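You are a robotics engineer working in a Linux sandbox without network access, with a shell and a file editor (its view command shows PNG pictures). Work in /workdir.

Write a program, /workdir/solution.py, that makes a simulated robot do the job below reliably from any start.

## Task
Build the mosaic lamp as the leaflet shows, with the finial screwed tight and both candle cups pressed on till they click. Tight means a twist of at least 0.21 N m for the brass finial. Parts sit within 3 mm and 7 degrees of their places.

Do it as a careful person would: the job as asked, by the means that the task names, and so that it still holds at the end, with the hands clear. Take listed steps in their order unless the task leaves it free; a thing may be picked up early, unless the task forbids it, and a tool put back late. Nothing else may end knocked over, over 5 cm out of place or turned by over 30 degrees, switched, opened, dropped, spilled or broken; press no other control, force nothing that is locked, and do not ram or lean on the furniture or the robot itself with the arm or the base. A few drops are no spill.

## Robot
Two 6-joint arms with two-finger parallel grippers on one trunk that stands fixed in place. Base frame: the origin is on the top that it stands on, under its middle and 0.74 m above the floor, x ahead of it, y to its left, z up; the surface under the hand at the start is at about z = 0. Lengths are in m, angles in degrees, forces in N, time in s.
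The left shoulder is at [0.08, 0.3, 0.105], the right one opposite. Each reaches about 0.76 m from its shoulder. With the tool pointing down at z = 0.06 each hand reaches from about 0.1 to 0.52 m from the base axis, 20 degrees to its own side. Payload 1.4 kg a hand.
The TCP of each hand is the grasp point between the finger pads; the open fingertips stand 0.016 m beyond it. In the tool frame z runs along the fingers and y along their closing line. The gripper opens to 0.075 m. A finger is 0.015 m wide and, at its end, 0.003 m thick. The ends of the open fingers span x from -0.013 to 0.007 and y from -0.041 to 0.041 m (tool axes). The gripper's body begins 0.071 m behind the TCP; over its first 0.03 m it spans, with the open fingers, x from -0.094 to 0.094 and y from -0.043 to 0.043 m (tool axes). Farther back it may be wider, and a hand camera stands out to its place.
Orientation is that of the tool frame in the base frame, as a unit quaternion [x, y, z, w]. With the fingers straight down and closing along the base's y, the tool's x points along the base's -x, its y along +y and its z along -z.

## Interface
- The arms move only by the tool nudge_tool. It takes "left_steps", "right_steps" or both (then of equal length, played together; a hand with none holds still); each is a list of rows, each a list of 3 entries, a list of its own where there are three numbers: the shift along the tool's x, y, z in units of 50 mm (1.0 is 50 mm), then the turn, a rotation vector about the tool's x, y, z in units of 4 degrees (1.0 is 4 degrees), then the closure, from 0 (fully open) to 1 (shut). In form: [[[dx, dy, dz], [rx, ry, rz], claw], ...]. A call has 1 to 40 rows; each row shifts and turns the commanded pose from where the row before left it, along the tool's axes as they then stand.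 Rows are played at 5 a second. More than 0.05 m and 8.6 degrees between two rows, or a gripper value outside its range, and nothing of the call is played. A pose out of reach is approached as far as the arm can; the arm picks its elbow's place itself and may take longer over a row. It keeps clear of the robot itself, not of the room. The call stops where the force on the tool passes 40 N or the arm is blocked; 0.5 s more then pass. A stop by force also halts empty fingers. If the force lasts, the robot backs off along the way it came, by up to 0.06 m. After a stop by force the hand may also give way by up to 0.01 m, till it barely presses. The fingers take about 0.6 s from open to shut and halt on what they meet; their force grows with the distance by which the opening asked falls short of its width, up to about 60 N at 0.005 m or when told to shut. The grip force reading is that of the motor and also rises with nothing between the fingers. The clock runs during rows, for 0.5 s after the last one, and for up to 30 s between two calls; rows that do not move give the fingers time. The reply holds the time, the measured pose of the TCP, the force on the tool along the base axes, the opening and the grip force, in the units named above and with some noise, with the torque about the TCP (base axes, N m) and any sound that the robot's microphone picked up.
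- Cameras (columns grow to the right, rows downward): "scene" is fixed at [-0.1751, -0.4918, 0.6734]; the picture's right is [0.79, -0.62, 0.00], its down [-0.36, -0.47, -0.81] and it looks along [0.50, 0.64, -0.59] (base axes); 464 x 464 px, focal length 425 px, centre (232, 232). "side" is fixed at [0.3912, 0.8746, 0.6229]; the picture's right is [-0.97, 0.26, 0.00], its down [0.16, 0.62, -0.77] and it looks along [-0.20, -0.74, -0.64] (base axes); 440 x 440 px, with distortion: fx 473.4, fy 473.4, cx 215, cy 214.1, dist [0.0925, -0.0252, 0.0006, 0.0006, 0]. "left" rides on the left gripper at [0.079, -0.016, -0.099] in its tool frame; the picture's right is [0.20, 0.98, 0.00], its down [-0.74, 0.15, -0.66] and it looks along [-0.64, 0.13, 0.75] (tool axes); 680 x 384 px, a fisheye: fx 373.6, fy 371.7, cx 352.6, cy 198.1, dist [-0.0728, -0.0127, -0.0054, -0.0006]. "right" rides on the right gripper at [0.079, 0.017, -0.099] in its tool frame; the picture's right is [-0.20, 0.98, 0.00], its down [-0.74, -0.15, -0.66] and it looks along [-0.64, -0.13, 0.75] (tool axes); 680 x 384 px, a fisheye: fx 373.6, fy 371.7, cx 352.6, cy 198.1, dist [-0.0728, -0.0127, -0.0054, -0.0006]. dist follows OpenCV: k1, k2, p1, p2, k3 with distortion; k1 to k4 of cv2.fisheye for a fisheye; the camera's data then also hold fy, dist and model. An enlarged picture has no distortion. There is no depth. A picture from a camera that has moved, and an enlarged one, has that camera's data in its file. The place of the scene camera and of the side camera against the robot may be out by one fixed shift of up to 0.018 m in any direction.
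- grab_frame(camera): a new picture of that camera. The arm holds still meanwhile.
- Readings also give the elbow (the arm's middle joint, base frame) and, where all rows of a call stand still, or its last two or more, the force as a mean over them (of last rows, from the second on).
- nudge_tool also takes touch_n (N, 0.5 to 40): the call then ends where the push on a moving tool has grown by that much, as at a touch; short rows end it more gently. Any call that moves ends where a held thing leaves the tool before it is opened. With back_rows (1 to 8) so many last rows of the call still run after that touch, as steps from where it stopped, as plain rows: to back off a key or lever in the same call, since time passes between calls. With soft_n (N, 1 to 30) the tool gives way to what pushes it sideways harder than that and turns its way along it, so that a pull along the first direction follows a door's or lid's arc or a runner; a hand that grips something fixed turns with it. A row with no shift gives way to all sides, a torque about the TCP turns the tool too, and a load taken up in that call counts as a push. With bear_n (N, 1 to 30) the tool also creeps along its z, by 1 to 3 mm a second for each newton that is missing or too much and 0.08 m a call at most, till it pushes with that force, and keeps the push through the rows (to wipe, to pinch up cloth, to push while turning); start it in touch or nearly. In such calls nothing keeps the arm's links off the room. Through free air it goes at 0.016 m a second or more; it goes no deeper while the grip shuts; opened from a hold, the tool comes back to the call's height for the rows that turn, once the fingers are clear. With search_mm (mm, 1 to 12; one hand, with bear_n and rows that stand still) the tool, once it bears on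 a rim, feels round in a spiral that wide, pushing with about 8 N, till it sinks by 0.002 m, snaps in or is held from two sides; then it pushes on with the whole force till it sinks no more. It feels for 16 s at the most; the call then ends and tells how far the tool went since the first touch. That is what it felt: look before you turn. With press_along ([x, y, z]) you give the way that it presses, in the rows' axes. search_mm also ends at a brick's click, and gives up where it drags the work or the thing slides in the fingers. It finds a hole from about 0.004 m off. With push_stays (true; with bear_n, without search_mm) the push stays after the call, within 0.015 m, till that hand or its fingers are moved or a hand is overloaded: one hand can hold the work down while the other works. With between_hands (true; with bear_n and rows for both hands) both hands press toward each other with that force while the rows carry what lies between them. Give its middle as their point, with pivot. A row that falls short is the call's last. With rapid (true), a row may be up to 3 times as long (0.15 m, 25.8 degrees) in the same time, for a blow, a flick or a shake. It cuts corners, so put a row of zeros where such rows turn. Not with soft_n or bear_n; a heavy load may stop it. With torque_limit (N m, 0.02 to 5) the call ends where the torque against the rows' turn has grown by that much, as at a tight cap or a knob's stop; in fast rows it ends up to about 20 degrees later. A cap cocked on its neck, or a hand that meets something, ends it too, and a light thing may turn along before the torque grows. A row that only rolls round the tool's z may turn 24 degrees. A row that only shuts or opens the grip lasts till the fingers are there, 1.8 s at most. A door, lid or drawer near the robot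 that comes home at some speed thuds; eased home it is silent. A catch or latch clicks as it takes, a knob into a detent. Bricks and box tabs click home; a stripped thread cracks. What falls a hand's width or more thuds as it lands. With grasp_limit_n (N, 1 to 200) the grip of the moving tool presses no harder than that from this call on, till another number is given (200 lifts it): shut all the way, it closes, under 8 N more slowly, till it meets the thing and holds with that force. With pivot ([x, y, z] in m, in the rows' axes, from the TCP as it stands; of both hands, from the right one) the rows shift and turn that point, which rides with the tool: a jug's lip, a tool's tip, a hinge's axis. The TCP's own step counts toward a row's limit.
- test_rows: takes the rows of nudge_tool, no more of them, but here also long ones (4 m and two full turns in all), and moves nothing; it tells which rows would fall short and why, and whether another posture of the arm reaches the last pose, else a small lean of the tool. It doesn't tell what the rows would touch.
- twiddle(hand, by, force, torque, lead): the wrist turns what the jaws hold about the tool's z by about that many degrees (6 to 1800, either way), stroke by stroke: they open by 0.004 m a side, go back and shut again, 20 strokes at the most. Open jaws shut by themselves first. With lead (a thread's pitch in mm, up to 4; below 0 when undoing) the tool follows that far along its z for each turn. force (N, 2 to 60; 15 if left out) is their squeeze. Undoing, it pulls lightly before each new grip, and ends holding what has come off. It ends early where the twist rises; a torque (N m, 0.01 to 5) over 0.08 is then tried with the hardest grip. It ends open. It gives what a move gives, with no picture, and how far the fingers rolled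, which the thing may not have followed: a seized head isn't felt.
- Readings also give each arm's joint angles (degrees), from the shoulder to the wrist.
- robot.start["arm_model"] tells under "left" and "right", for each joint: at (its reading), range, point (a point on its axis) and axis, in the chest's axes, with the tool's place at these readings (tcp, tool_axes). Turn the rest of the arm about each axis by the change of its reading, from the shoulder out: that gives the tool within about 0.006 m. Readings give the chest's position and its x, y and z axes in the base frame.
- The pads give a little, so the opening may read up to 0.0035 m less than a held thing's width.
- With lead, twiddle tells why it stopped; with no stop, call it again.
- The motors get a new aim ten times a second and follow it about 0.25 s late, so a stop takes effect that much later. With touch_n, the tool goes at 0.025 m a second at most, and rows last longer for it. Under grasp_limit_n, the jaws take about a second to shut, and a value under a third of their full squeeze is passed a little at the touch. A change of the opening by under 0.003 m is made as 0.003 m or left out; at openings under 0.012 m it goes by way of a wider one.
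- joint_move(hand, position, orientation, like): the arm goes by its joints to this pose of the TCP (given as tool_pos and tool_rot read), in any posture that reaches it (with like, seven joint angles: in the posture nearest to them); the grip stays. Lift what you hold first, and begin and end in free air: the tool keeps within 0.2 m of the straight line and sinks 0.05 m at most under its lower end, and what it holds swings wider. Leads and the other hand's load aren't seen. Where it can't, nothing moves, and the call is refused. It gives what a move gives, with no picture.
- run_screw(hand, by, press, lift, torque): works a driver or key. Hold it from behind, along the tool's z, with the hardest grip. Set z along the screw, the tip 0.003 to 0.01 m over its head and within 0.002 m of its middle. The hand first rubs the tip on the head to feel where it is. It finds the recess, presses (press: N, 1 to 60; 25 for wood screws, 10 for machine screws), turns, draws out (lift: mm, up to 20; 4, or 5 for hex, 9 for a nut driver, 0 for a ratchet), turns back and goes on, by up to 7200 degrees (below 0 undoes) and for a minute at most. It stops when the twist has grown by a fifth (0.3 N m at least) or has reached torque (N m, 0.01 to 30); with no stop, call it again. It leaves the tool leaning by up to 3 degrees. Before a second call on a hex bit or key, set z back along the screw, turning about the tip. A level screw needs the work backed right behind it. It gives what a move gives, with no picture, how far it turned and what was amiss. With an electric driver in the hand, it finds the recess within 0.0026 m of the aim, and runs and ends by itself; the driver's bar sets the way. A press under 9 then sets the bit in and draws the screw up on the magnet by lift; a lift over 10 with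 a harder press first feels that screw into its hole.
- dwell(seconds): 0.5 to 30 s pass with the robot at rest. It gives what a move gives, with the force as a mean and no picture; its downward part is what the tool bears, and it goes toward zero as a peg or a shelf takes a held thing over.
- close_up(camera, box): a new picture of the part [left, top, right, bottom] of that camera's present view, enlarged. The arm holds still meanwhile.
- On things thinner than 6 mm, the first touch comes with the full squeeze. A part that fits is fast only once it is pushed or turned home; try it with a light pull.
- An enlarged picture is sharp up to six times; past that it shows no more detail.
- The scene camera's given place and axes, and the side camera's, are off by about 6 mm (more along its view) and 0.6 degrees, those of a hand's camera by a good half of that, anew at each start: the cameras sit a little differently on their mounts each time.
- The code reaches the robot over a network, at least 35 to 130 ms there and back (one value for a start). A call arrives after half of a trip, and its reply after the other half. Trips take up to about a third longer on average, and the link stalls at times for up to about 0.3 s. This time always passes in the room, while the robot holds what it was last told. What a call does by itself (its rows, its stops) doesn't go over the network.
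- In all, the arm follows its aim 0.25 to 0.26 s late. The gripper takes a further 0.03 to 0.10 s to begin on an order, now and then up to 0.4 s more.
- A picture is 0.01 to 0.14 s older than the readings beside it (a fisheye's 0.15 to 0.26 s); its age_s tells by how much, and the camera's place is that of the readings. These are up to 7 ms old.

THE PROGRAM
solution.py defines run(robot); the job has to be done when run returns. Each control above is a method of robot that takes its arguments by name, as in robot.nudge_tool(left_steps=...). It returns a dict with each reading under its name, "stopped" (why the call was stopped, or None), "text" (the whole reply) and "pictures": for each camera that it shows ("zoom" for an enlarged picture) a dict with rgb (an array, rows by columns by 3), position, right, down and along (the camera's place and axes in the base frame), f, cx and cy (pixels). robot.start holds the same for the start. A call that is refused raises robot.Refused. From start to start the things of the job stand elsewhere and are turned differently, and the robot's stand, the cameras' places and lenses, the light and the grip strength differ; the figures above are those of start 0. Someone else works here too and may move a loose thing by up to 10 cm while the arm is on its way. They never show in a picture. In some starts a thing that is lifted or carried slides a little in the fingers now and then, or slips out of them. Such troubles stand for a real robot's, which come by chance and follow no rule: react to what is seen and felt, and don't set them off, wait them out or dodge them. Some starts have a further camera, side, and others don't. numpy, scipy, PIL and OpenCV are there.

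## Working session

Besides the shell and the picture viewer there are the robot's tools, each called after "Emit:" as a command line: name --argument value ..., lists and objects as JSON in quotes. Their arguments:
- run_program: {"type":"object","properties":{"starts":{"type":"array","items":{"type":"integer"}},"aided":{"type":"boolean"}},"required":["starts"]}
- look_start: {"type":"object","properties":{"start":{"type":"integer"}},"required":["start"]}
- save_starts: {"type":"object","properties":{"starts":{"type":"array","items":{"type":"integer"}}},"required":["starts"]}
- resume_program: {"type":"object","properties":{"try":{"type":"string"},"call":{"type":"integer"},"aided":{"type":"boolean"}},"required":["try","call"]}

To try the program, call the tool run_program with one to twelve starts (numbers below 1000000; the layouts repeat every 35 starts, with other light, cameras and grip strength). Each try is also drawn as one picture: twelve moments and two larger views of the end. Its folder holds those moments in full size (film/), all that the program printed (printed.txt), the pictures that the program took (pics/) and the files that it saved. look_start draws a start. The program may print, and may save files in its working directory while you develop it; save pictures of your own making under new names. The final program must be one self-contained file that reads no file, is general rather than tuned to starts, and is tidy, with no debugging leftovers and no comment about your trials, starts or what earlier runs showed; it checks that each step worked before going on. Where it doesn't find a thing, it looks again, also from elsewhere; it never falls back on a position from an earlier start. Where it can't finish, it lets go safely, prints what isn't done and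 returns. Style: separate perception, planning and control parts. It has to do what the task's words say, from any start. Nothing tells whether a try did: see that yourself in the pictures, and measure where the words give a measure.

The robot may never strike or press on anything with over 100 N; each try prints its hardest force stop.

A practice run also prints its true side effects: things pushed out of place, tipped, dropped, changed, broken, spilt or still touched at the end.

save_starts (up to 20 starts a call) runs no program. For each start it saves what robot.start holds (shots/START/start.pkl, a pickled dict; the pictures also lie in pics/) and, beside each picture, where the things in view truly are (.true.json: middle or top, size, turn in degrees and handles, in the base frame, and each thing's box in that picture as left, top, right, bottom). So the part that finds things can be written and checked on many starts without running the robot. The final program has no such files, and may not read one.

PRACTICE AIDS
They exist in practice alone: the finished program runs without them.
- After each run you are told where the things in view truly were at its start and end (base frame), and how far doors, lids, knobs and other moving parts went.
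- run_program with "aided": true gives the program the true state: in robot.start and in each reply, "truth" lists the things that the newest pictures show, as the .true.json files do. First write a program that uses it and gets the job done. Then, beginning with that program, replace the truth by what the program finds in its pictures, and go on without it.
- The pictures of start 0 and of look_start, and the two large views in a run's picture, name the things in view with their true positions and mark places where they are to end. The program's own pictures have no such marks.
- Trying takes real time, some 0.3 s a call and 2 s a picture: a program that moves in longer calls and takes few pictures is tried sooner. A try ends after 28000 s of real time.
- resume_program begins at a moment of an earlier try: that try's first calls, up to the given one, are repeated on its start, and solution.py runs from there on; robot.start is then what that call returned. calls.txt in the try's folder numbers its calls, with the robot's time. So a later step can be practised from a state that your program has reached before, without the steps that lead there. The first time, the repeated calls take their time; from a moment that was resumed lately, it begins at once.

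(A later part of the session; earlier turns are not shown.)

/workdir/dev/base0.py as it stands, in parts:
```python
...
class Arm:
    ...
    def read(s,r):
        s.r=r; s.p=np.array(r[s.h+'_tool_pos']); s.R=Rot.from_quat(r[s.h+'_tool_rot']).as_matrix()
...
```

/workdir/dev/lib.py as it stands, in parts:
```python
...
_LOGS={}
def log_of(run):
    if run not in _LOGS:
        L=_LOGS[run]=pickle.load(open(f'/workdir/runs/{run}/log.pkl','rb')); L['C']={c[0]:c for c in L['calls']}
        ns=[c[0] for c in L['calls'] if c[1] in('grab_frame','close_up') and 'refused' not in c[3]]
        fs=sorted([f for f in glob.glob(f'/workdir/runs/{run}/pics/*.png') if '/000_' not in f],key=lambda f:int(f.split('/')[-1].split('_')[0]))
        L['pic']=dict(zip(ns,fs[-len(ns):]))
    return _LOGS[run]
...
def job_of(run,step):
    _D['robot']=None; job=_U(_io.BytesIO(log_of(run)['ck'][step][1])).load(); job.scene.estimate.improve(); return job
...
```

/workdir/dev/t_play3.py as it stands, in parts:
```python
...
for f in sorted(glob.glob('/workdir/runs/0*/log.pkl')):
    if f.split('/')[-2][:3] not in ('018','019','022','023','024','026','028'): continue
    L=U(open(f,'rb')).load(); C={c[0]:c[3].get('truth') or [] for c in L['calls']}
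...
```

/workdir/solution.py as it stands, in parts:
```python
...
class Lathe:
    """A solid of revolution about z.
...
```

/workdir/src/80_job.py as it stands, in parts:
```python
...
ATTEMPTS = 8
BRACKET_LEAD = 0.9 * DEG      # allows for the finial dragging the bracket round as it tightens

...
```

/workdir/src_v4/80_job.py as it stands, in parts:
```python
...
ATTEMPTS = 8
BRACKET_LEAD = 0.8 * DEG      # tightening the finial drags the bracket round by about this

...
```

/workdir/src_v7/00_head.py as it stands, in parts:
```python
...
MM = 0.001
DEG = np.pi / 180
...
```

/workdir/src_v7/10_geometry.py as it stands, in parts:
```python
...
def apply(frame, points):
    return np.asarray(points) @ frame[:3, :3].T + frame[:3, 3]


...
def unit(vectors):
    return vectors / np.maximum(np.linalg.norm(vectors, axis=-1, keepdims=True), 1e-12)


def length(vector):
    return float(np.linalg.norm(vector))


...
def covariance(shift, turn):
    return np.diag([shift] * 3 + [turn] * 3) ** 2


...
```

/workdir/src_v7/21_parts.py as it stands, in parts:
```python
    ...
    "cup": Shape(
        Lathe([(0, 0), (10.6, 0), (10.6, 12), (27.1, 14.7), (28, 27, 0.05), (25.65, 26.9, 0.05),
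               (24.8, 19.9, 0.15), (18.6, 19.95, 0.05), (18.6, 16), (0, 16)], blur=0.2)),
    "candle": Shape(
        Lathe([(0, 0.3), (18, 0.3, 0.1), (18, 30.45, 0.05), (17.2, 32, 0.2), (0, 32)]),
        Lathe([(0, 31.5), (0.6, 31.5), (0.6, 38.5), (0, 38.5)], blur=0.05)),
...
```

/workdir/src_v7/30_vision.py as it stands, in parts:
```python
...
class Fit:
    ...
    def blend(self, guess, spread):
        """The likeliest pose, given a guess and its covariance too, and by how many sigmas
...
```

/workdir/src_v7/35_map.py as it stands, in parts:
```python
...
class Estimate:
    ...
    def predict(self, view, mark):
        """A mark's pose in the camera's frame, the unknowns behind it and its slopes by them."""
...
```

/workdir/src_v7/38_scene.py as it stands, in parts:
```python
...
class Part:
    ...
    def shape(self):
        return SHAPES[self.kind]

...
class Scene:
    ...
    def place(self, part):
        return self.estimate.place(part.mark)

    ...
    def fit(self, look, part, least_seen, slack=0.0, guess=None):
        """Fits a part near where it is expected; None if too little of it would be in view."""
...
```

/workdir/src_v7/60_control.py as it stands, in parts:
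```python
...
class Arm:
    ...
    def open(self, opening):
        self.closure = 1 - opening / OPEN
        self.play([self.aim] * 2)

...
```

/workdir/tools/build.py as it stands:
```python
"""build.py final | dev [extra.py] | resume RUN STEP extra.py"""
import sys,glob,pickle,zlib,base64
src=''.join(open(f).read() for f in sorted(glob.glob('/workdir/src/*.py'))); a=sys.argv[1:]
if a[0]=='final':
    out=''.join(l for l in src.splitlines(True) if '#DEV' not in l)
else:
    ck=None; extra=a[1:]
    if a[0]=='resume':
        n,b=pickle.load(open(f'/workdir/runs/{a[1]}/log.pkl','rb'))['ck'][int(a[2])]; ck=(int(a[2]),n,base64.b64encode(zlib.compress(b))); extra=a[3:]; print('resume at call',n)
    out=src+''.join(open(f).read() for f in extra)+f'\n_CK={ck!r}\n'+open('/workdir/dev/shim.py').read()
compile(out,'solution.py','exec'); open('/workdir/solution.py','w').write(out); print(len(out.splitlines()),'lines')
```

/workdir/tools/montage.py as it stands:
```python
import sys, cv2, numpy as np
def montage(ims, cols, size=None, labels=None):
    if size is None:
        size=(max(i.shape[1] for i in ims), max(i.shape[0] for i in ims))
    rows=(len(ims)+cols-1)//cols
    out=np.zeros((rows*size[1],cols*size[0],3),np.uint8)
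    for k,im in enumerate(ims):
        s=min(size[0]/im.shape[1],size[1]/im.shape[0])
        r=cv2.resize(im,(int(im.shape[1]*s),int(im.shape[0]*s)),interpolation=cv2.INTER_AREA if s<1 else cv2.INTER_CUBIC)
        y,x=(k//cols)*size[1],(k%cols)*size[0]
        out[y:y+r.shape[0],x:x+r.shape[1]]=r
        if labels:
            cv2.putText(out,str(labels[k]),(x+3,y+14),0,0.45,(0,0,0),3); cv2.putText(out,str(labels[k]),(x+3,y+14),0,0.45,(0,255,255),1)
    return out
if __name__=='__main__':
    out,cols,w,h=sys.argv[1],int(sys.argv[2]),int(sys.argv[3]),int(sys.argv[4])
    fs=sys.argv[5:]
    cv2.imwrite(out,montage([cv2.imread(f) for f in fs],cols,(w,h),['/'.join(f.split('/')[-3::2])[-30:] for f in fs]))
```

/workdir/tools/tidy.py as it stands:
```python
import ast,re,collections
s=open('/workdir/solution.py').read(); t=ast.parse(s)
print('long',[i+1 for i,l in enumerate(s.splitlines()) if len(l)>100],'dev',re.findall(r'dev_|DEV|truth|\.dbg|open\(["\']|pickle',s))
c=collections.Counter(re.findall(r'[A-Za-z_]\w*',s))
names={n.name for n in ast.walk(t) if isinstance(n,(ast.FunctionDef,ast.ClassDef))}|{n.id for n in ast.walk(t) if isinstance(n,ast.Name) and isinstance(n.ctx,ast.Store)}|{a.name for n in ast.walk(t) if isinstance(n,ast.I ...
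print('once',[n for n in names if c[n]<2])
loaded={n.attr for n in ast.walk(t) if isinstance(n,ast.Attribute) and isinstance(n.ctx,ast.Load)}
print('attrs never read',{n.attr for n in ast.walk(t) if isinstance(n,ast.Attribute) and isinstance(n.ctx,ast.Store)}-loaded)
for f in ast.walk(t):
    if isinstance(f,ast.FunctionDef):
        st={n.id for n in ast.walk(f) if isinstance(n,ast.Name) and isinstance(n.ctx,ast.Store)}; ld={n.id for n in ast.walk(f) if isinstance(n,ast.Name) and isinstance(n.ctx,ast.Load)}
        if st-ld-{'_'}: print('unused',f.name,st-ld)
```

```bash
cd /workdir && cat src/30_vision.py; sed -n 1,175p src/38_scene.py
```

```text
# ======================================================================================
# Perception: fitting shapes to pictures
# ======================================================================================

class Picture:
    """One picture of a hand camera, plain (fisheye) or enlarged, with its lens."""

    def __init__(self, data):
        self.rgb = np.asarray(data["rgb"], np.uint8)
        self.focal = np.array([data["f"], data.get("fy", data["f"])], float)
        self.centre = np.array([data["cx"], data["cy"]], float) - 0.8
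        self.size = np.array(self.rgb.shape[1::-1])
        self.angles = np.linspace(0, 1.3, 400)
        if data.get("model") == "fisheye":
            self.radii = self.angles * np.polyval([*data["dist"][::-1], 1], self.angles ** 2)
        else:
            self.radii = np.tan(self.angles)
        self.read_pose = pose(data["position"], Rotation.from_matrix(np.c_[data["right"], data["down"], data["along"]]).as_matrix())  #DEV
        self.gradients = {}

    def project(self, points):
        """Pixels of points given in the camera's frame."""
        across = np.maximum(np.hypot(points[..., 0], points[..., 1]), 1e-12)
        radius = np.interp(np.arctan2(across, points[..., 2]), self.angles, self.radii)
        return self.centre + self.focal * points[..., :2] * (radius / across)[..., None]

    def rays(self, pixels):
        flat = (pixels - self.centre) / self.focal
        angle = np.interp(np.linalg.norm(flat, axis=-1), self.radii, self.angles)[..., None]
        return np.concatenate([unit(flat) * np.sin(angle), np.cos(angle)], -1)

    def shows(self, points, border=4):
        pixels = self.project(points)
        inside = (pixels > border) & (pixels < self.size - 1 - border)
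        return inside.all(-1) & (unit(points)[..., 2] > 0.6)

    def box_round(self, points):
        """A square round those of the points that are in view; None if it takes up the view."""
        pixels = self.project(points[self.shows(points, -10)])
        side = max(np.ptp(pixels, axis=0).max() + 40, 140) if len(pixels) else np.inf
        if side > self.size.min():
            return None
        corner = np.clip((pixels.min(0) + pixels.max(0) - side) / 2, 0, self.size - side)
        return [int(value) for value in (*corner, *(corner.astype(int) + side))]

    def edge_strength(self, pixels, normals, blur):
        """How much more the colour changes across than along each given edge, per pixel."""
        if blur not in self.gradients:
            smooth = cv2.GaussianBlur(np.sqrt(self.rgb + np.float32(20)), (0, 0), blur)
            dx, dy = (cv2.Scharr(smooth, -1, *order, scale=blur / 32) for order in ((1, 0), (0, 1)))
            self.gradients[blur] = np.dstack([(dx * dx - dy * dy).sum(2), (2 * dx * dy).sum(2)])
        tensor = cv2.remap(self.gradients[blur], pixels.astype(np.float32), None, cv2.INTER_CUBIC)
        x, y = normals[..., 0], normals[..., 1]
        return np.sqrt(np.maximum(tensor[..., 0] * (x * x - y * y) + tensor[..., 1] * 2 * x * y, 0))


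@dataclass
class Fit:
    """A shape's pose in a camera's frame, as one picture shows it."""
    pose: np.ndarray
    root: np.ndarray      # root @ difference(other pose, pose) + rest is the misfit in sigmas
    rest: np.ndarray
    score: float          # the share of the edges in view that were found
    seen: float           # the share of the edges that nothing else hides
    extent: int           # how many of them that is

    @property
    def evidence(self):
        """Grows with each edge that was found, and falls with each that was missed."""
        return (self.score - 0.4) * self.extent

    def blend(self, guess, spread):
        """The likeliest pose, given a guess and its covariance too, and by how many sigmas
        the fit differs from that guess."""
        misfit = self.root @ difference(guess, self.pose) + self.rest
        weighed = np.linalg.solve(np.eye(6) + self.root @ spread @ self.root.T, misfit)
        return (moved(guess, *(-spread @ self.root.T @ weighed).reshape(2, 3)),
                np.sqrt(misfit @ weighed))


class Outline:
    """The edges that a shape shows at a pose in a picture; screens are (thing, pose)."""

    def __init__(self, picture, shape, at, screens, most=300):
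        edges = shape.edges(inverse(at)[:3, 3], 2 * most)
        points = apply(at, edges[:, :3])
        free = picture.shows(points)
        for screen, where in screens:
            back = inverse(where)
            free[free] = ~screen.hides(apply(back, points[free]), back[:3, 3], 0.8 * MM)
        self.picture, self.seen, self.extent = picture, free.mean(), free.sum()
        self.edges = thinned(edges[free], most)

    def at(self, frame):
        """Pixels, normals, their change with the pose, and pixels per metre of the edges."""
        points = apply(frame, self.edges[:, :3])
        pixels = self.picture.project(points)
        slopes = (self.picture.project(points[:, None] + 1e-5 * np.eye(3)) - pixels[:, None]) / 1e-5
        along = np.einsum("ni,nij->nj", self.edges[:, 3:6] @ frame[:3, :3].T, slopes)
        normals = unit(along[:, ::-1] * [1, -1])
        by_shift = np.einsum("nij,nj->ni", slopes, normals)
        change = np.c_[by_shift, np.cross(points - frame[:3, 3], by_shift)]
        return pixels, normals, change, np.linalg.norm(by_shift, axis=1)


def slide_to_edges(outline, at, reach):
    """The pose slid across the line of sight, by up to reach, to where edges match best."""
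    picture = outline.picture
    pixels, normals, _, scale = outline.at(at)
    pick = slice(None, None, max(1, len(pixels) // 120))
    span = reach * np.median(scale)
    blur = 1.0 if span < 24 else 2.0 if span < 60 else max(3.0, span // 60)
    steps = np.arange(-np.ceil(span / blur), np.ceil(span / blur) + 1) * blur
    shifts = np.array([s for s in product(steps, steps) if np.hypot(*s) <= span + blur])
    strength = picture.edge_strength(pixels[pick, None] + shifts, normals[pick, None], blur)
    match = (strength / (strength + 0.6)).mean(0)
    best = shifts[np.argmax(match * (1 - 0.15 * (shifts ** 2).sum(1) / (span + blur) ** 2))]
    middle = apply(at, outline.edges[:, :3].mean(0))
    return moved(at, picture.rays(picture.project(middle) + best) * length(middle) - middle)


def nearest_edges(picture, pixels, normals, window, blur):
    """For each model edge the way, in pixels along its normal, to an edge, and its strength."""
    steps = np.linspace(-1.5, 1.5, 25) * window[:, None]
    strength = picture.edge_strength(pixels[:, None] + steps[..., None] * normals[:, None],
                                     normals[:, None], blur)
    left, middle, right = strength[:, :-2], strength[:, 1:-1], strength[:, 2:]
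    appeal = np.sqrt(middle) * np.exp(-0.5 * (steps[:, 1:-1] / window[:, None]) ** 2)
    appeal *= (middle >= left) & (middle > right)
    best = np.arange(len(pixels)), appeal.argmax(1)
    bend = np.maximum(2 * middle[best] - left[best] - right[best], 1e-6)
    way = steps[:, 1:-1][best] + np.clip((right[best] - left[best]) / bend, -1, 1) * window / 16
    return way, middle[best] * (appeal[best] > 0)


def model_error(at, pixels, scale, blur):
    """The covariance of a fit's errors that do not average out over its edges."""
    size = length(pixels.std(0))
    along = at[:3, 3] * (0.002 + (0.2 + 0.5 * blur.mean()) / size)
    across = 0.05 * MM + 0.15 / np.median(scale)
    return block_diag(np.outer(along, along) + across ** 2 * np.eye(3),
                      (0.2 * DEG + 0.4 / size) ** 2 * np.eye(3))


def fit_shape(picture, shape, guess, spread, screens=(), reach=0.0):
    """Fits a shape to a picture, from a guessed pose in the camera's frame.

    spread is the guess's covariance (6 x 6) and reach how far to look across the line of
    sight first.  Gives None if too little of the shape is in view.
    """
    at, prior = guess, np.linalg.inv(spread)
    outline = Outline(picture, shape, at, screens)
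    if reach and len(outline.edges) >= 20:
        at = slide_to_edges(outline, at, reach)
    for window, renew in ((1.0, reach > 0), (0.8, False), (0.5, True), (0.3, False), (0.2, True),
                          (0.15, False), (0.15, False)):
        if renew:
            outline = Outline(picture, shape, at, screens)
        if len(outline.edges) < 20:
            return None
        pixels, normals, change, scale = outline.at(at)
        blur = outline.edges[:, 6] * scale
        span = 1 + window * (1 + MM * scale)
        way, strength = nearest_edges(picture, pixels, normals, span + blur,
                                      0.7 if window < 0.6 else 1.0)
        sigma = np.hypot(0.3 * span, blur)
        clear = strength ** 2 / (strength ** 2 + 0.2 ** 2)
        step, off = np.zeros(6), difference(at, guess)
        for _ in range(4):
            agree = 1 / (1 + ((way - change @ step) / (1.5 * sigma)) ** 2) ** 2
            rows = change * (0.1 * clear * agree / sigma ** 2)[:, None]
            knowledge = rows.T @ change
            step = np.linalg.solve(knowledge + prior, rows.T @ way - prior @ off)
        at = moved(at, step[:3], step[3:])
    root = np.linalg.cholesky(knowledge + np.diag([1, 1, 1, 0.01, 0.01, 0.01])).T
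    rest = np.linalg.solve(root.T, knowledge @ step - rows.T @ way)
    doubt = np.linalg.inv(np.linalg.cholesky(
        np.eye(6) + root @ model_error(at, pixels, scale, blur) @ root.T))
    score = float((clear * np.sqrt(agree)).mean())
    fit = Fit(at, doubt @ root, doubt @ rest, score, outline.seen, outline.extent)  #DEV
    fit.dbg = (outline, pixels, normals, way, strength, agree * clear, change, step)  #DEV
    return fit  #DEV
    return Fit(at, doubt @ root, doubt @ rest, score, outline.seen, outline.extent)


def other_guesses(shape, guess, step):
    """Poses in a camera's frame that a fit from this guess would not get to: some steps
    nearer or farther and, unless the shape is round, turned."""
    yaws = np.arange(-10, 11, 2) * DEG if shape.turn_period else []
    return [*(moved(guess, unit(guess[:3, 3]) * step * count) for count in (-2, -1, 1, 2)),
            *(guess @ pose(turn=UP * yaw) for yaw in yaws)]


def best_of(fits):
    return max(filter(None, fits), key=lambda fit: fit.score, default=None)


# ======================================================================================
# Perception: where the parts are
# ======================================================================================

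TRAY_FLOOR = 4 * MM
CLEAR_SCORE, SURE_SCORE, GOOD_SCORE, FAINT_SCORE = 0.78, 0.53, 0.42, 0.3
STANDING_TILT = 6 * DEG
FIT_REACH = 0.025         # a part that may be farther off than this has to be searched for
GRIP_SIGMAS = np.array([0.9 * MM, 0.4 * MM, 0.9 * MM, 0.6 * DEG, 1.5 * DEG, 1.0 * DEG])


@dataclass(eq=False)
class Part:
    kind: str
    mark: Mark = None         # None while the part is in a hand or its place is not known
    home: Mark = None         # where it was first seen
    last_place: np.ndarray = None
    built_in: bool = False

    @property
    def shape(self):
        return SHAPES[self.kind]

    @property
    def floor(self):
        return 0.0 if self.kind == "foot" else TRAY_FLOOR


@dataclass(eq=False)
class Look:
    """A picture, its view, and the shapes of the hand and its load in the camera's frame."""
    picture: Picture
    view: View
    hand_shapes: list
    sighted: set = field(default_factory=set)


def bettered(fit, others):
    """The best of a fit and others; a sure fit yields only to one that is clearly better."""
    other = best_of(others)
    if fit and other and fit.score > max(SURE_SCORE, other.score - 0.06):
        return fit
    return best_of((fit, other))


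class Scene:
    """Keeps the parts' places up to date from the looks that it is given."""

    def __init__(self, kinds):
        self.estimate = Estimate()
        self.parts = [Part(kind, built_in=kind == "foot") for kind in kinds]
        self.foot = self.parts[kinds.index("foot")]
        self.work_area = []       # points between which nothing but the parts stands
        self.obstacles = []       # points at which the fingers met something unknown
        self.stem_yaw, self.is_stem_measured = 0.0, False

    def known(self):
        return [part for part in self.parts if part.mark]

    def place(self, part):
        return self.estimate.place(part.mark)

    def on_table(self):
        return [part for part in self.known() if part.shape.lowest(self.place(part)) < 0.022]

    def assume(self, part, at, across, height, tilt):
        """Starts a part's place afresh from a guess and its sigmas."""
        yaw = 5 * DEG if part.shape.turn_period or tilt_of(at) > STANDING_TILT else 1e-4
        part.mark = self.estimate.new_mark(at, [across, across, height, tilt, tilt, yaw])

    def screens(self, look, part, seen):
        """All that may hide some of a part with this pose in the camera's frame."""
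        def cone(shape, at):
            rays = unit(apply(at, shape.hull))
            middle = unit(rays.mean(0))
            return middle, np.arccos((rays @ middle).min())

        back, found = inverse(self.estimate.camera(look.view)), list(look.hand_shapes)
        middle, width = cone(part.shape, seen)
        for other in self.known():
            at = back @ self.place(other)
            other_middle, other_width = cone(other.shape, at)
            if other is not part and middle @ other_middle > np.cos(width + other_width):
                found.append((other.shape, at))
        return found

    def doubt(self, look, part):
        """How far aside a known part may be from where a look is expected to show it."""
        return 2.5 * np.sqrt(np.trace(self.estimate.expect(look.view, part.mark)[1][:2, :2]))

    def is_lost(self, look, part):
        return not part.mark or self.doubt(look, part) > FIT_REACH

    def is_wanted(self, look, part):
        """Whether a look is to be searched for a part: for one whose place is not known, or
        for the only one of a kind while the arm is too little calibrated to find it again.
        The finial has to wait till the bracket, whose pads look like it, is accounted for."""
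        if part.kind == "finial" and any(
                other.kind == "bracket" and not other.built_in and self.is_lost(look, other)
                for other in self.parts):
            return False
        is_single = sum(other.kind == part.kind for other in self.parts) == 1
        return self.is_lost(look, part) if is_single else not part.mark

    def fit(self, look, part, least_seen, slack=0.0, guess=None):
        """Fits a part near where it is expected; None if too little of it would be in view."""
        expected, spread = self.estimate.expect(look.view, part.mark)
        guess = expected if guess is None else guess
        if look.picture.shows(apply(guess, part.shape.hull)).mean() < 0.8 * least_seen:
            return None
        reach = min(self.doubt(look, part), FIT_REACH) + slack
        spread = 3 * spread + covariance(MM + slack / 2, 0.3 * DEG)
        fit = fit_shape(look.picture, part.shape, guess, spread,
                        self.screens(look, part, guess), reach)
        if fit: dev_fit(look, part.kind, fit, self.estimate.surprise(look.view, part.mark, fit))  #DEV
        return fit if fit and fit.seen > least_seen else None

    def keep(self, look, part, fit):
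        self.estimate.add(look.view, part.mark, fit)
        look.sighted.add(part)
        part.last_place = self.place(part)[:3, 3]

    def calibrate(self, look):
        """Refines the estimate by the parts that the look shows where they are expected."""
        def coverage(part):
            seen = self.estimate.predict(look.view, part.mark)[0]
            return look.picture.shows(apply(seen, part.shape.hull), 20).mean() - length(seen[:3, 3])

        for part in sorted(set(self.known()) - look.sighted, key=coverage, reverse=True):
            if self.is_lost(look, part):
                continue
            fit = self.fit(look, part, 0.3 if part.built_in else 0.5)
            if (fit and fit.score > GOOD_SCORE
                    and self.estimate.surprise(look.view, part.mark, fit) < 5):
                self.keep(look, part, fit)

    def calibrate_fingers(self, look, opening):
        fit = fit_fingers(look.picture, look.view.hand, opening)
        if fit: dev_fit(look, "fingers", fit, self.estimate.surprise(look.view, None, fit))  #DEV
        if fit and fit.score > 0.6:
            self.estimate.add(look.view, None, fit)

    def follow(self, look, part, slack):
        """Finds a part that may have shifted by up to slack; tells whether it did."""
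        fit = self.fit(look, part, 0.08, slack)
        if fit and fit.score < CLEAR_SCORE:
            expected = self.estimate.predict(look.view, part.mark)[0]
            fit = bettered(fit, (self.fit(look, part, 0.08, slack, guess)
                                 for guess in other_guesses(part.shape, expected, slack)))
        if not fit or fit.score < GOOD_SCORE:
            return False
        if self.estimate.surprise(look.view, part.mark, fit) > 4.5:
            self.assume(part, self.place(part), 0.01, 2 * MM, 0.5 * DEG)
        self.keep(look, part, fit)
        return True

    def fit_anew(self, look, part, at, reach):
        """Fits a part near a pose in the room that this very view has suggested."""
        seen = inverse(self.estimate.camera(look.view)) @ at
        spread = covariance(4 * MM, DEG)
        spread[3:, 3:] += np.outer(seen[:3, 2], seen[:3, 2]) * (5 * DEG) ** 2
        screens = self.screens(look, part, seen)
        fit = fit_shape(look.picture, part.shape, seen, spread, screens, reach)  #DEV
        if fit: dev_fit(look, "new " + part.kind, fit, 0)  #DEV
        return fit  #DEV
        return fit_shape(look.picture, part.shape, seen, spread, screens, reach)

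    def candidates(self, look, part):
        """Poses at which a look seems to show the part standing, the likeliest first."""
        def is_vacant(point, radius):
            return all(self.gap(other, point, radius) > margin for other, margin in margins.items())

        margins = {other: self.doubt(look, other) * (1 if other.kind == part.kind else -1)
                   for other in self.on_table() if other is not part}
        camera, shape = self.estimate.camera(look.view), part.shape
```

```bash
cd /workdir && cat > dev/t_scale.py <<'E'
exec(open('/workdir/dev/lib.py').read())
import os, collections
R=collections.defaultdict(list); Z=collections.defaultdict(list)
for run in sorted(os.listdir('/workdir/runs')):
    if run[:3] not in ('023','026') or not os.path.exists(f'/workdir/runs/{run}/log.pkl'): continue
    L=log_of(run)
    if not L['ck'] or max(L['ck'])<11: continue
    job=job_of(run,11); sc=job.scene; est=sc.estimate
    for p in sc.parts:
        for nm,mark in(('home',p.home),('lamp',p.mark)):
            if mark is None or (nm=='lamp' and mark is p.home): continue
            for s in est.sightings:
                if s.mark is not mark or s.fit.score<.55: continue
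                seen=est.predict(s.view,mark)[0]; d=length(apply(seen,p.shape.middle))
                free=s.fit.blend(seen,covariance(.03,.01*DEG))[0]
                w=np.linalg.inv(s.fit.root[:,:3].T@s.fit.root[:,:3]); u=unit(seen[:3,3])
                if np.sqrt(u@w@u)<.02*d: R[p.kind,nm,d<.2].append(100*(length(apply(free,p.shape.middle))/d-1))
        if p.built_in and p.mark: Z[p.kind].append((sc.place(p)-sc.place(sc.foot))[2,3]/MM if p is not sc.foot else sc.place(p)[2,3]/MM)
    _LOGS.clear()
for k in sorted(R): print(k,len(R[k]),'%.2f %% +- %.2f'%(np.median(R[k]),np.std(R[k])))
for k in Z: print(k,'z %.2f +- %.2f'%(np.mean(Z[k]),np.std(Z[k])))
E
timeout 550 python3 dev/t_scale.py
```

```text
('bell', 'home', False) 65 -0.34 % +- 0.35
('bell', 'home', True) 20 -0.07 % +- 0.11
('bell', 'lamp', False) 76 -0.01 % +- 0.37
('blue bead', 'home', False) 21 -0.33 % +- 0.33
('blue bead', 'home', True) 24 -0.09 % +- 0.20
('blue bead', 'lamp', False) 79 -0.16 % +- 0.49
('bracket', 'home', False) 142 -0.20 % +- 0.31
('bracket', 'home', True) 29 -0.05 % +- 0.20
('bracket', 'lamp', False) 7 0.13 % +- 0.07
('bracket', 'lamp', True) 11 0.00 % +- 0.16
('candle', 'home', False) 219 -0.34 % +- 0.70
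('candle', 'home', True) 47 0.62 % +- 0.17
('candle', 'lamp', False) 12 -0.79 % +- 0.40
('candle', 'lamp', True) 46 0.17 % +- 0.47
('collar', 'home', False) 35 -0.44 % +- 0.56
('collar', 'home', True) 23 -0.05 % +- 0.19
('collar', 'lamp', False) 129 0.41 % +- 0.31
('collar', 'lamp', True) 54 0.29 % +- 0.27
('cup', 'home', False) 81 -1.33 % +- 0.33
('cup', 'home', True) 46 -1.01 % +- 0.27
('cup', 'lamp', False) 48 -0.53 % +- 0.35
('cup', 'lamp', True) 143 -0.43 % +- 0.23
('finial', 'home', False) 16 -0.11 % +- 0.32
('finial', 'home', True) 22 -0.79 % +- 0.19
('finial', 'lamp', True) 16 -0.61 % +- 0.21
('foot', 'home', False) 284 0.17 % +- 0.24
('foot', 'home', True) 2 0.20 % +- 0.01
('red bead', 'home', False) 21 -0.24 % +- 0.31
('red bead', 'home', True) 24 0.03 % +- 0.17
('red bead', 'lamp', False) 14 -0.17 % +- 0.34
('red bead', 'lamp', True) 38 0.16 % +- 0.34
('shade', 'home', False) 166 -0.16 % +- 0.46
('shade', 'home', True) 18 0.22 % +- 0.25
('shade', 'lamp', True) 16 0.28 % +- 0.14
foot z 0.61 +- 0.27
bell z 28.68 +- 0.19
blue bead z 60.55 +- 0.20
collar z 94.95 +- 0.25
bracket z 106.99 +- 0.07
red bead z 122.67 +- 0.30
finial z 146.85 +- 0.26
cup z 120.02 +- 0.39
candle z 135.95 +- 0.34
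shade z 139.52 +- 0.31
```

```bash
cd /workdir && cp solution.py dev/final_candidate_4.py && cp -r src src_v8 && python3 - <<'E'
def sub(f,a,b):
    s=open(f).read(); assert s.count(a)==1,(f,a); open(f,'w').write(s.replace(a,b))
sub('src/21_parts.py','''        Lathe([(0, 0), (10.6, 0), (10.6, 12), (27.1, 14.7), (28, 27, 0.05), (25.65, 26.9, 0.05),
               (24.8, 19.9, 0.15), (18.6, 19.95, 0.05), (18.6, 16), (0, 16)], blur=0.2)),''',
'''        Lathe([(0, 0), (10.7, 0), (10.7, 12), (27.4, 14.6), (28.3, 27, 0.05), (25.92, 26.9, 0.05),
               (25.06, 19.83, 0.15), (18.8, 19.88, 0.05), (18.8, 16), (0, 16)], blur=0.2)),''')
sub('src/21_parts.py','Lathe([(0, 0.3), (18, 0.3, 0.1), (18, 30.45, 0.05), (17.2, 32, 0.2), (0, 32)]),',
'Lathe([(0, 0.5), (17.9, 0.5, 0.1), (17.9, 30.45, 0.05), (17.1, 32, 0.2), (0, 32)]),')
sub('src/80_job.py','BRACKET_LEAD = 0.9 * DEG','BRACKET_LEAD = 0.8 * DEG')
E
python3 tools/build.py dev; python3 -c "print([(s,s%35) for s in (5005,5010,5026,5030)])"
```

```text
2399 lines
[(5005, 0), (5010, 5), (5026, 21), (5030, 25)]
```

Emit:
run_program --starts '[5005,5010,5026,5030]' --aided true

```text
start 5005: the program ran to its end; ended at 999 s after 539 calls; force stops 0; side effects: none; picture: runs/030_start5005/film.png
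truly, at the start (base frame, m): brass bell middle [0.381, 0.508, 0.02], turned -87.0 degrees; blue eye bead middle [0.235, 0.42, 0.021], turned -87.0 degrees; brass collar middle [0.389, 0.348, 0.01], turned -87.0 degrees; two-armed bracket middle [0.321, 0.413, 0.016], turned -91.0 degrees; red bead middle [0.231, 0.505, 0.016], turned -87.0 degrees; votive candle middle [0.308, -0.03, 0.02], turned -90.0 degrees; mosaic shade middle [0.39, -0.03, 0.039], turned -90.0 degrees; votive candle middle [0.312, -0.099, 0.02], turned 174.0 degrees; mosaic shade middle [0.39, -0.14, 0.039], turned -90.0 degrees; brass finial middle [0.24, 0.34, 0.024], turned 93.0 degrees; candle cup middle [0.228, -0.03, 0.018], turned 90.0 degrees; candle cup middle [0.228, -0.14, 0.018], turned 90.0 degrees; orange napkin middle [0.369, -0.317, 0.018], its own corners [[0.377, -0.298, 0.001], [0.471, -0.343, 0.001], [0.281, -0.307, 0.04], [0.233, -0.303, 0.001]], 22% lying open; lamp foot middle [0.335, 0.18, 0.08], turned -90.0 degrees; green stem tray middle [0.31, 0.429, 0.007], turned -87.0 degrees; lamp leaflet middle [0.575, 0.172, 0.133], turned -94.0 degrees
truly, at the end (base frame, m): brass bell middle [0.335, 0.179, 0.046], turned 93.0 degrees; blue eye bead middle [0.335, 0.18, 0.079], turned 93.0 degrees; brass collar middle [0.335, 0.18, 0.102], turned -117.0 degrees; two-armed bracket middle [0.335, 0.18, 0.12], turned 90.0 degrees; red bead middle [0.334, 0.179, 0.136], turned 162.0 degrees; votive candle middle [0.335, 0.26, 0.153], turned -89.0 degrees; mosaic shade middle [0.335, 0.099, 0.175], turned -109.0 degrees; votive candle middle [0.334, 0.1, 0.153], turned -155.0 degrees; mosaic shade middle [0.336, 0.259, 0.175], turned -45.0 degrees; brass finial middle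 [0.335, 0.18, 0.167], turned -11.0 degrees; candle cup middle [0.335, 0.26, 0.133], turned 92.0 degrees; candle cup middle [0.334, 0.1, 0.133], turned 89.0 degrees; green stem tray middle [0.31, 0.429, 0.007], turned -87.0 degrees; orange napkin middle [0.369, -0.317, 0.018], its own corners [[0.377, -0.298, 0.001], [0.471, -0.343, 0.001], [0.281, -0.307, 0.04], [0.233, -0.303, 0.001]], 22% lying open; lamp foot middle [0.335, 0.18, 0.08], turned -90.0 degrees; yellow t-shirt middle [0.385, 0.684, 0.035], its own corners (two of the hem, then the upper outer ends) [[0.406, 0.594, 0.014], [0.419, 0.679, 0.002], [0.457, 0.754, 0.001], [0.295, 0.645, 0.004]], the middle of its top edge [0.344, 0.77, 0.004], 22% lying open
The lamp is built.
[538 996s] placed 1 [ 0.3 -0.2  0.   0.  -0.   0. ] [336, 259, 140, -45, 0] | real 1707 s

start 5010: the program ran to its end; ended at 1132 s after 626 calls; force stops 0; side effects: none; picture: runs/030_start5010/film.png
truly, at the start (base frame, m): brass bell middle [0.335, 0.27, 0.02], turned -90.0 degrees; blue eye bead middle [0.185, 0.19, 0.021], turned -90.0 degrees; brass collar middle [0.335, 0.11, 0.01], turned -90.0 degrees; two-armed bracket middle [0.26, 0.195, 0.016], turned -90.0 degrees; red bead middle [0.185, 0.275, 0.016], turned -90.0 degrees; votive candle middle [0.258, -0.28, 0.02], turned -90.0 degrees; mosaic shade middle [0.34, -0.28, 0.039], turned -90.0 degrees; votive candle middle [0.258, -0.39, 0.02], turned -90.0 degrees; mosaic shade middle [0.34, -0.39, 0.039], turned -90.0 degrees; brass finial middle [0.185, 0.11, 0.024], turned 90.0 degrees; candle cup middle [0.178, -0.28, 0.018], turned 90.0 degrees; candle cup middle [0.178, -0.39, 0.018], turned 90.0 degrees; yellow t-shirt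 middle [0.335, 0.434, 0.035], its own corners (two of the hem, then the upper outer ends) [[0.356, 0.344, 0.014], [0.369, 0.429, 0.002], [0.407, 0.504, 0.001], [0.245, 0.395, 0.004]], the middle of its top edge [0.294, 0.52, 0.004], 22% lying open; green shade tray middle [0.26, -0.335, 0.007], turned -90.0 degrees; green stem tray middle [0.26, 0.195, 0.007], turned -90.0 degrees; lamp foot middle [0.285, -0.07, 0.08], turned -90.0 degrees
truly, at the end (base frame, m): brass bell middle [0.284, -0.07, 0.046], turned 170.0 degrees; blue eye bead middle [0.286, -0.071, 0.079], turned 11.0 degrees; brass collar middle [0.285, -0.07, 0.102], turned -99.0 degrees; two-armed bracket middle [0.285, -0.07, 0.12], turned -90.0 degrees; red bead middle [0.286, -0.071, 0.136], turned -118.0 degrees; votive candle middle [0.284, -0.15, 0.153], turned -48.0 degrees; mosaic shade middle [0.285, 0.01, 0.175], turned -58.0 degrees; votive candle middle [0.284, 0.01, 0.153], turned -29.0 degrees; mosaic shade middle [0.284, -0.15, 0.175], turned -69.0 degrees; brass finial middle [0.285, -0.07, 0.167], turned 46.0 degrees; candle cup middle [0.285, -0.15, 0.133], turned -68.0 degrees; candle cup middle [0.285, 0.01, 0.133], turned -127.0 degrees; yellow t-shirt middle [0.335, 0.434, 0.035], its own corners (two of the hem, then the upper outer ends) [[0.356, 0.344, 0.014], [0.369, 0.429, 0.002], [0.407, 0.504, 0.001], [0.245, 0.395, 0.004]], the middle of its top edge [0.294, 0.52, 0.004], 22% lying open; green shade tray middle [0.26, -0.335, 0.007], turned -90.0 degrees; orange napkin middle [0.319, -0.567, 0.018], its own corners [[0.327, -0.548, 0.001], [0.421, -0.593, 0.001], [0.231, -0.557, 0.04], [0.183, -0.553, 0.001]], 22% lying open; green stem tray middle [0.26, 0.195,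 0.007], turned -90.0 degrees
Attempt 1 at the cup failed: the cup is not where it was.
The lamp is built.
[625 1128s] placed 1 [-0.   0.  -0.2  0.   0.2  0. ] [285, 10, 140, -58, 0] | real 1915 s

start 5026: the program ran to its end; ended at 1060 s after 594 calls; force stops 0; side effects: none; picture: runs/030_start5026/film.png
truly, at the start (base frame, m): brass bell middle [0.335, 0.27, 0.02], turned -90.0 degrees; blue eye bead middle [0.185, 0.19, 0.021], turned -90.0 degrees; brass collar middle [0.335, 0.11, 0.01], turned -90.0 degrees; two-armed bracket middle [0.26, 0.195, 0.016], turned -90.0 degrees; red bead middle [0.185, 0.275, 0.016], turned -90.0 degrees; votive candle middle [0.249, -0.283, 0.02], turned 77.0 degrees; mosaic shade middle [0.333, -0.235, 0.039], turned -87.0 degrees; votive candle middle [0.257, -0.349, 0.02], turned -87.0 degrees; mosaic shade middle [0.339, -0.345, 0.039], turned -87.0 degrees; brass finial middle [0.185, 0.11, 0.024], turned 90.0 degrees; candle cup middle [0.171, -0.243, 0.018], turned 93.0 degrees; candle cup middle [0.177, -0.353, 0.018], turned 93.0 degrees; yellow t-shirt middle [0.335, 0.434, 0.035], its own corners (two of the hem, then the upper outer ends) [[0.356, 0.344, 0.014], [0.369, 0.429, 0.002], [0.407, 0.504, 0.001], [0.245, 0.395, 0.004]], the middle of its top edge [0.294, 0.52, 0.004], 22% lying open; green shade tray middle [0.256, -0.294, 0.007], turned -87.0 degrees; green stem tray middle [0.26, 0.195, 0.007], turned -90.0 degrees; lamp foot middle [0.285, -0.07, 0.08], turned -90.0 degrees
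truly, at the end (base frame, m): brass bell middle [0.284, -0.07, 0.046], turned 171.0 degrees; blue eye bead middle [0.284, -0.07, 0.079], turned 10.0 degrees; brass collar middle [0.286, -0.071, 0.102], turned -100.0 degrees; two-armed bracket middle [0.285, -0.07, 0.12], turned -89.0 degrees; red bead middle [0.286, -0.07, 0.136], turned -119.0 degrees; votive candle middle [0.284, 0.011, 0.153], turned 100.0 degrees; mosaic shade middle [0.285, 0.01, 0.175], turned -145.0 degrees; votive candle middle [0.286, -0.15, 0.153], turned -85.0 degrees; mosaic shade middle [0.285, -0.151, 0.175], turned -66.0 degrees; brass finial middle [0.285, -0.07, 0.167], turned 56.0 degrees; candle cup middle [0.284, 0.01, 0.133], turned -15.0 degrees; candle cup middle [0.286, -0.15, 0.133], turned -135.0 degrees; yellow t-shirt middle [0.335, 0.434, 0.035], its own corners (two of the hem, then the upper outer ends) [[0.356, 0.344, 0.014], [0.369, 0.429, 0.002], [0.407, 0.504, 0.001], [0.245, 0.395, 0.004]], the middle of its top edge [0.294, 0.52, 0.004], 22% lying open; green shade tray middle [0.256, -0.294, 0.007], turned -87.0 degrees; orange napkin middle [0.319, -0.567, 0.018], its own corners [[0.327, -0.548, 0.001], [0.421, -0.593, 0.001], [0.231, -0.557, 0.04], [0.183, -0.553, 0.001]], 22% lying open; green stem tray middle [0.26, 0.195, 0.007], turned -90.0 degrees
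Attempt 1 at the bracket failed: the bracket is not where it was.
The lamp is built.
[593 1056s] placed 1 [ 0.  -0.   0.3  0.   0.1  0. ] [285, 10, 140, -145, 0] | real 1785 s

start 5030: the program ran to its end; ended at 1060 s after 573 calls; force stops 0; side effects: none; picture: runs/030_start5030/film.png
truly, at the start (base frame, m): brass bell middle [0.385, 0.52, 0.02], turned -90.0 degrees; blue eye bead middle [0.235, 0.44, 0.021], turned -90.0 degrees; brass collar middle [0.385, 0.36, 0.01], turned -90.0 degrees; two-armed bracket middle [0.31, 0.445, 0.016], turned -90.0 degrees; red bead middle [0.235, 0.525, 0.016], turned -90.0 degrees; votive candle middle [0.309, -0.031, 0.02], turned -90.0 degrees; mosaic shade middle [0.391, -0.031, 0.039], turned -90.0 degrees; votive candle middle [0.298, -0.13, 0.02], turned 145.0 degrees; mosaic shade middle [0.391, -0.141, 0.039], turned -90.0 degrees; brass finial middle [0.235, 0.36, 0.024], turned 90.0 degrees; candle cup middle [0.229, -0.031, 0.018], turned 90.0 degrees; candle cup middle [0.229, -0.141, 0.018], turned 90.0 degrees; orange napkin middle [0.369, -0.317, 0.018], its own corners [[0.377, -0.298, 0.001], [0.471, -0.343, 0.001], [0.281, -0.307, 0.04], [0.233, -0.303, 0.001]], 22% lying open; lamp foot middle [0.335, 0.18, 0.08], turned -90.0 degrees; green stem tray middle [0.31, 0.445, 0.007], turned -90.0 degrees; lamp leaflet middle [0.553, 0.151, 0.133], turned -88.0 degrees
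truly, at the end (base frame, m): brass bell middle [0.336, 0.18, 0.046], turned 86.0 degrees; blue eye bead middle [0.335, 0.18, 0.079], turned 59.0 degrees; brass collar middle [0.335, 0.179, 0.102], turned -120.0 degrees; two-armed bracket middle [0.335, 0.18, 0.12], turned 90.0 degrees; red bead middle [0.335, 0.179, 0.136], turned 158.0 degrees; votive candle middle [0.336, 0.26, 0.153], turned -88.0 degrees; mosaic shade middle [0.335, 0.099, 0.175], turned -110.0 degrees; votive candle middle [0.336, 0.101, 0.153], turned 155.0 degrees; mosaic shade middle [0.335, 0.26, 0.175], turned -49.0 degrees; brass finial middle [0.335, 0.18, 0.167], turned -24.0 degrees; candle cup middle [0.335, 0.26, 0.133], turned 92.0 degrees; candle cup middle [0.335, 0.1, 0.133], turned 158.0 degrees; green stem tray middle [0.31, 0.445, 0.007], turned -90.0 degrees; orange napkin middle [0.369, -0.317, 0.018], its own corners [[0.377, -0.298, 0.001], [0.471, -0.343, 0.001], [0.281, -0.307, 0.04], [0.233, -0.303, 0.001]], 22% lying open; lamp foot middle [0.335, 0.18, 0.08], turned -90.0 degrees; yellow t-shirt middle [0.385, 0.684, 0.035], its own corners (two of the hem, then the upper outer ends) [[0.406, 0.594, 0.014], [0.419, 0.679, 0.002], [0.457, 0.754, 0.001], [0.295, 0.645, 0.004]], the middle of its top edge [0.344, 0.77, 0.004], 22% lying open
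Attempt 1 at the blue bead failed: the blue bead is not where it was.
The lamp is built.
[572 1057s] placed 1 [-0.5 -0.1 -0.   0.1  0.   0. ] [335, 260, 140, -49, 0] | real 1854 s
```

```bash
cd /workdir && sed "s/('018','019','022','023','024','026','028')/('030',)/" dev/t_play3.py > /tmp/a.py && python3 /tmp/a.py 2>&1 | grep -E "cup|votive|mosaic|bell|true"; sed "s/('023','026')/('030',)/" dev/t_scale.py > /tmp/b.py && python3 /tmp/b.py | grep -E "cup|candle|shade"; for r in runs/030*; do awk '/== step 6/{p=1} /== step 8/{p=0} p' $r/say.txt | grep -E "lowered|placed|press 6|press 15|pecked" | sed 's/  */ /g' | cut -c1-120; done
```

```text
true xy | est xy | true-est | heading/100, tilt
B bell 0 2 [-2.  0.] [-1.    0.15] [-1.   -0.15] [-1.79  0.  ] sd [0. 0.] pecks []
B cup 0 2 [-0.2  -0.01] [-0.15  0.15] [-0.05 -0.16] [0.62 0.  ] sd [0.2  0.99] pecks []
B cup 1 2 [-0.8   1.01] [-0.9   0.55] [0.1  0.46] [-0.03  0.  ] sd [2.2  0.01] pecks [1, 1]
B votive 0 2 [-0.5  0.5] [0.05 0.4 ] [-0.55  0.1 ] [0.22 0.  ] sd [0.5 0.5] pecks []
B votive 1 2 [-1. -0.] [-0.15 -0.1 ] [-0.85  0.1 ] [0.72 0.  ] sd [1. 1.] pecks []
B mosaic 0 2 [-0.5  0. ] [ 0.05 -0.15] [-0.55  0.15] [0.31 0.  ] sd [0.5 0. ] pecks []
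B mosaic 1 2 [-0.5  0. ] [-0.3  -0.25] [-0.2   0.25] [0.52 0.  ] sd [1.5 0. ] pecks []
A bell 0 2 [-0.5  0.5] [0.1 0.8] [-0.6 -0.3] [1.01 0.  ] sd [0.5 0.5] pecks []
A cup 0 2 [ 1.  -0.5] [ 0.5  -0.05] [ 0.5  -0.45] [-0.58  0.  ] sd [1.  0.5] pecks []
A cup 1 2 [ 0.  -1.5] [-0.55 -0.3 ] [ 0.55 -1.2 ] [-0.48  0.  ] sd [0.  0.5] pecks []
A votive 0 2 [1. 0.] [ 0.5 -0.3] [0.5 0.3] [-0.19  1.  ] sd [0. 0.] pecks []
A votive 1 2 [0.5 0. ] [-0.1  -0.25] [0.6  0.25] [0.01 0.  ] sd [0.5 0. ] pecks [1]
A mosaic 0 2 [-0.5  0.5] [-0.4   0.45] [-0.1   0.05] [-0.38  0.  ] sd [0.5 0.5] pecks []
A mosaic 1 2 [ 0. -1.] [-0.1 -0.3] [ 0.1 -0.7] [-0.09  0.  ] sd [0. 0.] pecks []
('candle', 'home', False) 70 -0.73 % +- 0.63
('candle', 'home', True) 18 -0.18 % +- 0.22
('candle', 'lamp', False) 1 -1.52 % +- 0.00
('candle', 'lamp', True) 10 -0.49 % +- 0.35
('cup', 'home', False) 30 -0.44 % +- 0.22
('cup', 'home', True) 14 -0.18 % +- 0.15
('cup', 'lamp', False) 19 -0.31 % +- 0.31
('cup', 'lamp', True) 32 -0.18 % +- 0.20
('shade', 'home', False) 48 -0.05 % +- 0.46
('shade', 'home', True) 4 0.15 % +- 0.05
('shade', 'lamp', True) 4 -0.08 % +- 0.07
cup z 119.16 +- 0.25
candle z 135.82 +- 0.23
shade z 139.09 +- 0.21
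[392 788s] lowered [-0.6 1. 0.1 0. 0.1 -0.3] [ 0. -0.7 1.7]
[393 789s] press 6 [-0.7 -0.4 5.4 0.2 0.3 -0.4] [ 2.4 -1.6 5.1] [334, 100, 125, 89, 0]
[396 792s] press 15 [-1.1 -0.2 1.1 -0.1 0.2 -0.3] [ 0.1 -0.8 14. ] [334, 100, 122, 89, 0]
[403 800s] placed 1 [-0. -0.2 0.3 0. 0. -0. ] [334, 100, 120, 89, 0]
[424 832s] lowered [-0.6 1.3 0.1 -0. -0.1 -0.1] [ 1.2 -0.8 3.5]
[425 833s] press 6 [-0.2 0.2 5.8 -0.2 0.1 -0.3] [ 0.7 -0.8 4.1] [335, 260, 125, 92, 0]
[428 836s] press 15 [-0.8 -0.5 2. -0.1 0. -0.3] [ 1.2 0.4 14.4] [335, 260, 122, 92, 1]
[435 843s] placed 1 [-0.3 0.3 0.4 -0.1 -0.1 0. ] [335, 260, 120, 92, 0]
[411 793s] lowered [-1.5 0.8 2.5 0. 0.1 0.4] [-0.4 -0.2 2.8]
[435 831s] lowered [-0.8 -0.1 0.2 0.1 0.2 0. ] [0.8 0.5 3.1]
[436 832s] press 6 [ 0. -0.4 5.8 -0.1 0.2 -0. ] [0.6 0. 2.5] [285, -150, 125, -68, 1]
[439 836s] press 15 [ 0. -0.9 2.4 -0.4 0.1 0. ] [-0.2 -0.1 11.6] [285, -150, 123, -68, 0]
[446 844s] placed 1 [-0.1 -0.1 0.3 0.2 -0.1 -0. ] [285, -150, 120, -68, 0]
[506 949s] lowered [-1.5 -0.2 2.2 0.5 -0.2 0. ] [-0.3 0.8 2.6]
[508 952s] pecked [0. 0.] [ 0.5 -0.8 -0.3 0. -0.3 -0.1] [-0.1 1.9 1.9]
[508 952s] lowered [ 0.5 -0.8 -0.3 0. -0.3 -0.1] [-0.1 1.9 1.9]
[509 953s] press 6 [ 0.6 -0.7 4.8 -0. -0.1 -0. ] [-2.2 -1.4 1.8] [285, 10, 125, -127, 0]
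[512 957s] press 15 [ 0.5 -1. 1.6 -0.1 -0.3 -0. ] [-0.9 -0.6 11.8] [285, 10, 123, -127, 0]
[519 965s] placed 1 [ 0.3 -0.5 0.4 0.2 -0.1 0. ] [285, 10, 120, -127, 0]
[410 775s] lowered [-0.1 0.1 -0.5 -0. -0.3 -0.2] [ 1.1 -0.9 0.6]
[411 776s] press 6 [-0.1 -0.4 4.7 -0.3 -0.1 -0.1] [-0.5 0.7 4.5] [286, -150, 125, -135, 1]
[414 780s] press 15 [-0.1 -0.9 1.7 -0.5 -0.2 -0.1] [-1. 0.2 12.7] [286, -150, 122, -135, 1]
[421 788s] placed 1 [-0.5 0. 0. 0.1 -0.4 -0. ] [286, -150, 120, -135, 0]
[447 827s] lowered [-1.6 -0.7 2.6 -0. 0.2 0. ] [0.7 0.9 2.4]
[474 876s] lowered [ 1. 0.6 1.4 -0.2 -0.2 0. ] [0.4 0.5 0.1]
[476 879s] pecked [0. 0.] [-0.8 0.3 0.2 -0.2 0.2 -0.1] [ 0.7 -1.8 2. ]
[477 880s] press 6 [-1. -0.5 5.9 -0. 0.2 -0.2] [ 2.9 -1.9 4.9] [284, 10, 126, -15, 0]
[480 884s] press 15 [-0.9 1.5 1.5 0.2 0.4 -0. ] [-0.8 0.9 12.4] [284, 10, 123, -15, 0]
[487 892s] placed 1 [-0.3 0.4 0.3 -0.3 -0.1 0. ] [284, 10, 120, -15, 0]
[421 838s] lowered [-0.7 0.6 -0. -0.2 0. 0. ] [ 0.6 -0.6 4.1]
[422 839s] press 6 [-0.2 -0.1 5.6 0. 0.1 -0.1] [ 0.7 -0.1 4.6] [335, 100, 125, 158, 0]
[425 843s] press 15 [-0.7 0.5 1.2 0.1 0.1 -0.2] [ 0.5 -1.3 13.7] [335, 100, 122, 157, 0]
[432 850s] placed 1 [-0.1 -0. 0.3 -0.1 -0. -0. ] [335, 100, 120, 158, 0]
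[454 884s] lowered [-0.7 0.3 -0. 0.1 -0.4 0. ] [0. 0.2 2.2]
[455 886s] press 6 [-0.4 -0. 5.8 0.1 -0.1 0.1] [ 0.1 -0.4 3. ] [335, 260, 125, 92, 0]
[458 889s] press 15 [-1.3 0.3 1.7 0.2 -0. -0.3] [-1.1 -0.5 14.2] [335, 260, 122, 92, 1]
[465 897s] placed 1 [-0.3 0.6 0.4 -0.1 0. 0. ] [335, 260, 120, 92, 0]
```

```bash
cd /workdir && python3 tools/build.py final && python3 tools/tidy.py; md5sum solution.py; diff dev/final_candidate_4.py solution.py; cp solution.py dev/final_candidate_5.py
```

```text
2289 lines
long [] dev []
once ['run']
attrs never read set()
0f1b1abaa2792169e36dcdf121cb319b  solution.py
366,367c366,367
<         Lathe([(0, 0), (10.6, 0), (10.6, 12), (27.1, 14.7), (28, 27, 0.05), (25.65, 26.9, 0.05),
<                (24.8, 19.9, 0.15), (18.6, 19.95, 0.05), (18.6, 16), (0, 16)], blur=0.2)),
---
>         Lathe([(0, 0), (10.7, 0), (10.7, 12), (27.4, 14.6), (28.3, 27, 0.05), (25.92, 26.9, 0.05),
>                (25.06, 19.83, 0.15), (18.8, 19.88, 0.05), (18.8, 16), (0, 16)], blur=0.2)),
369c369
<         Lathe([(0, 0.3), (18, 0.3, 0.1), (18, 30.45, 0.05), (17.2, 32, 0.2), (0, 32)]),
---
>         Lathe([(0, 0.5), (17.9, 0.5, 0.1), (17.9, 30.45, 0.05), (17.1, 32, 0.2), (0, 32)]),
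1847c1847
< BRACKET_LEAD = 0.9 * DEG      # allows for the finial dragging the bracket round as it tightens
---
> BRACKET_LEAD = 0.8 * DEG      # allows for the finial dragging the bracket round as it tightens
```

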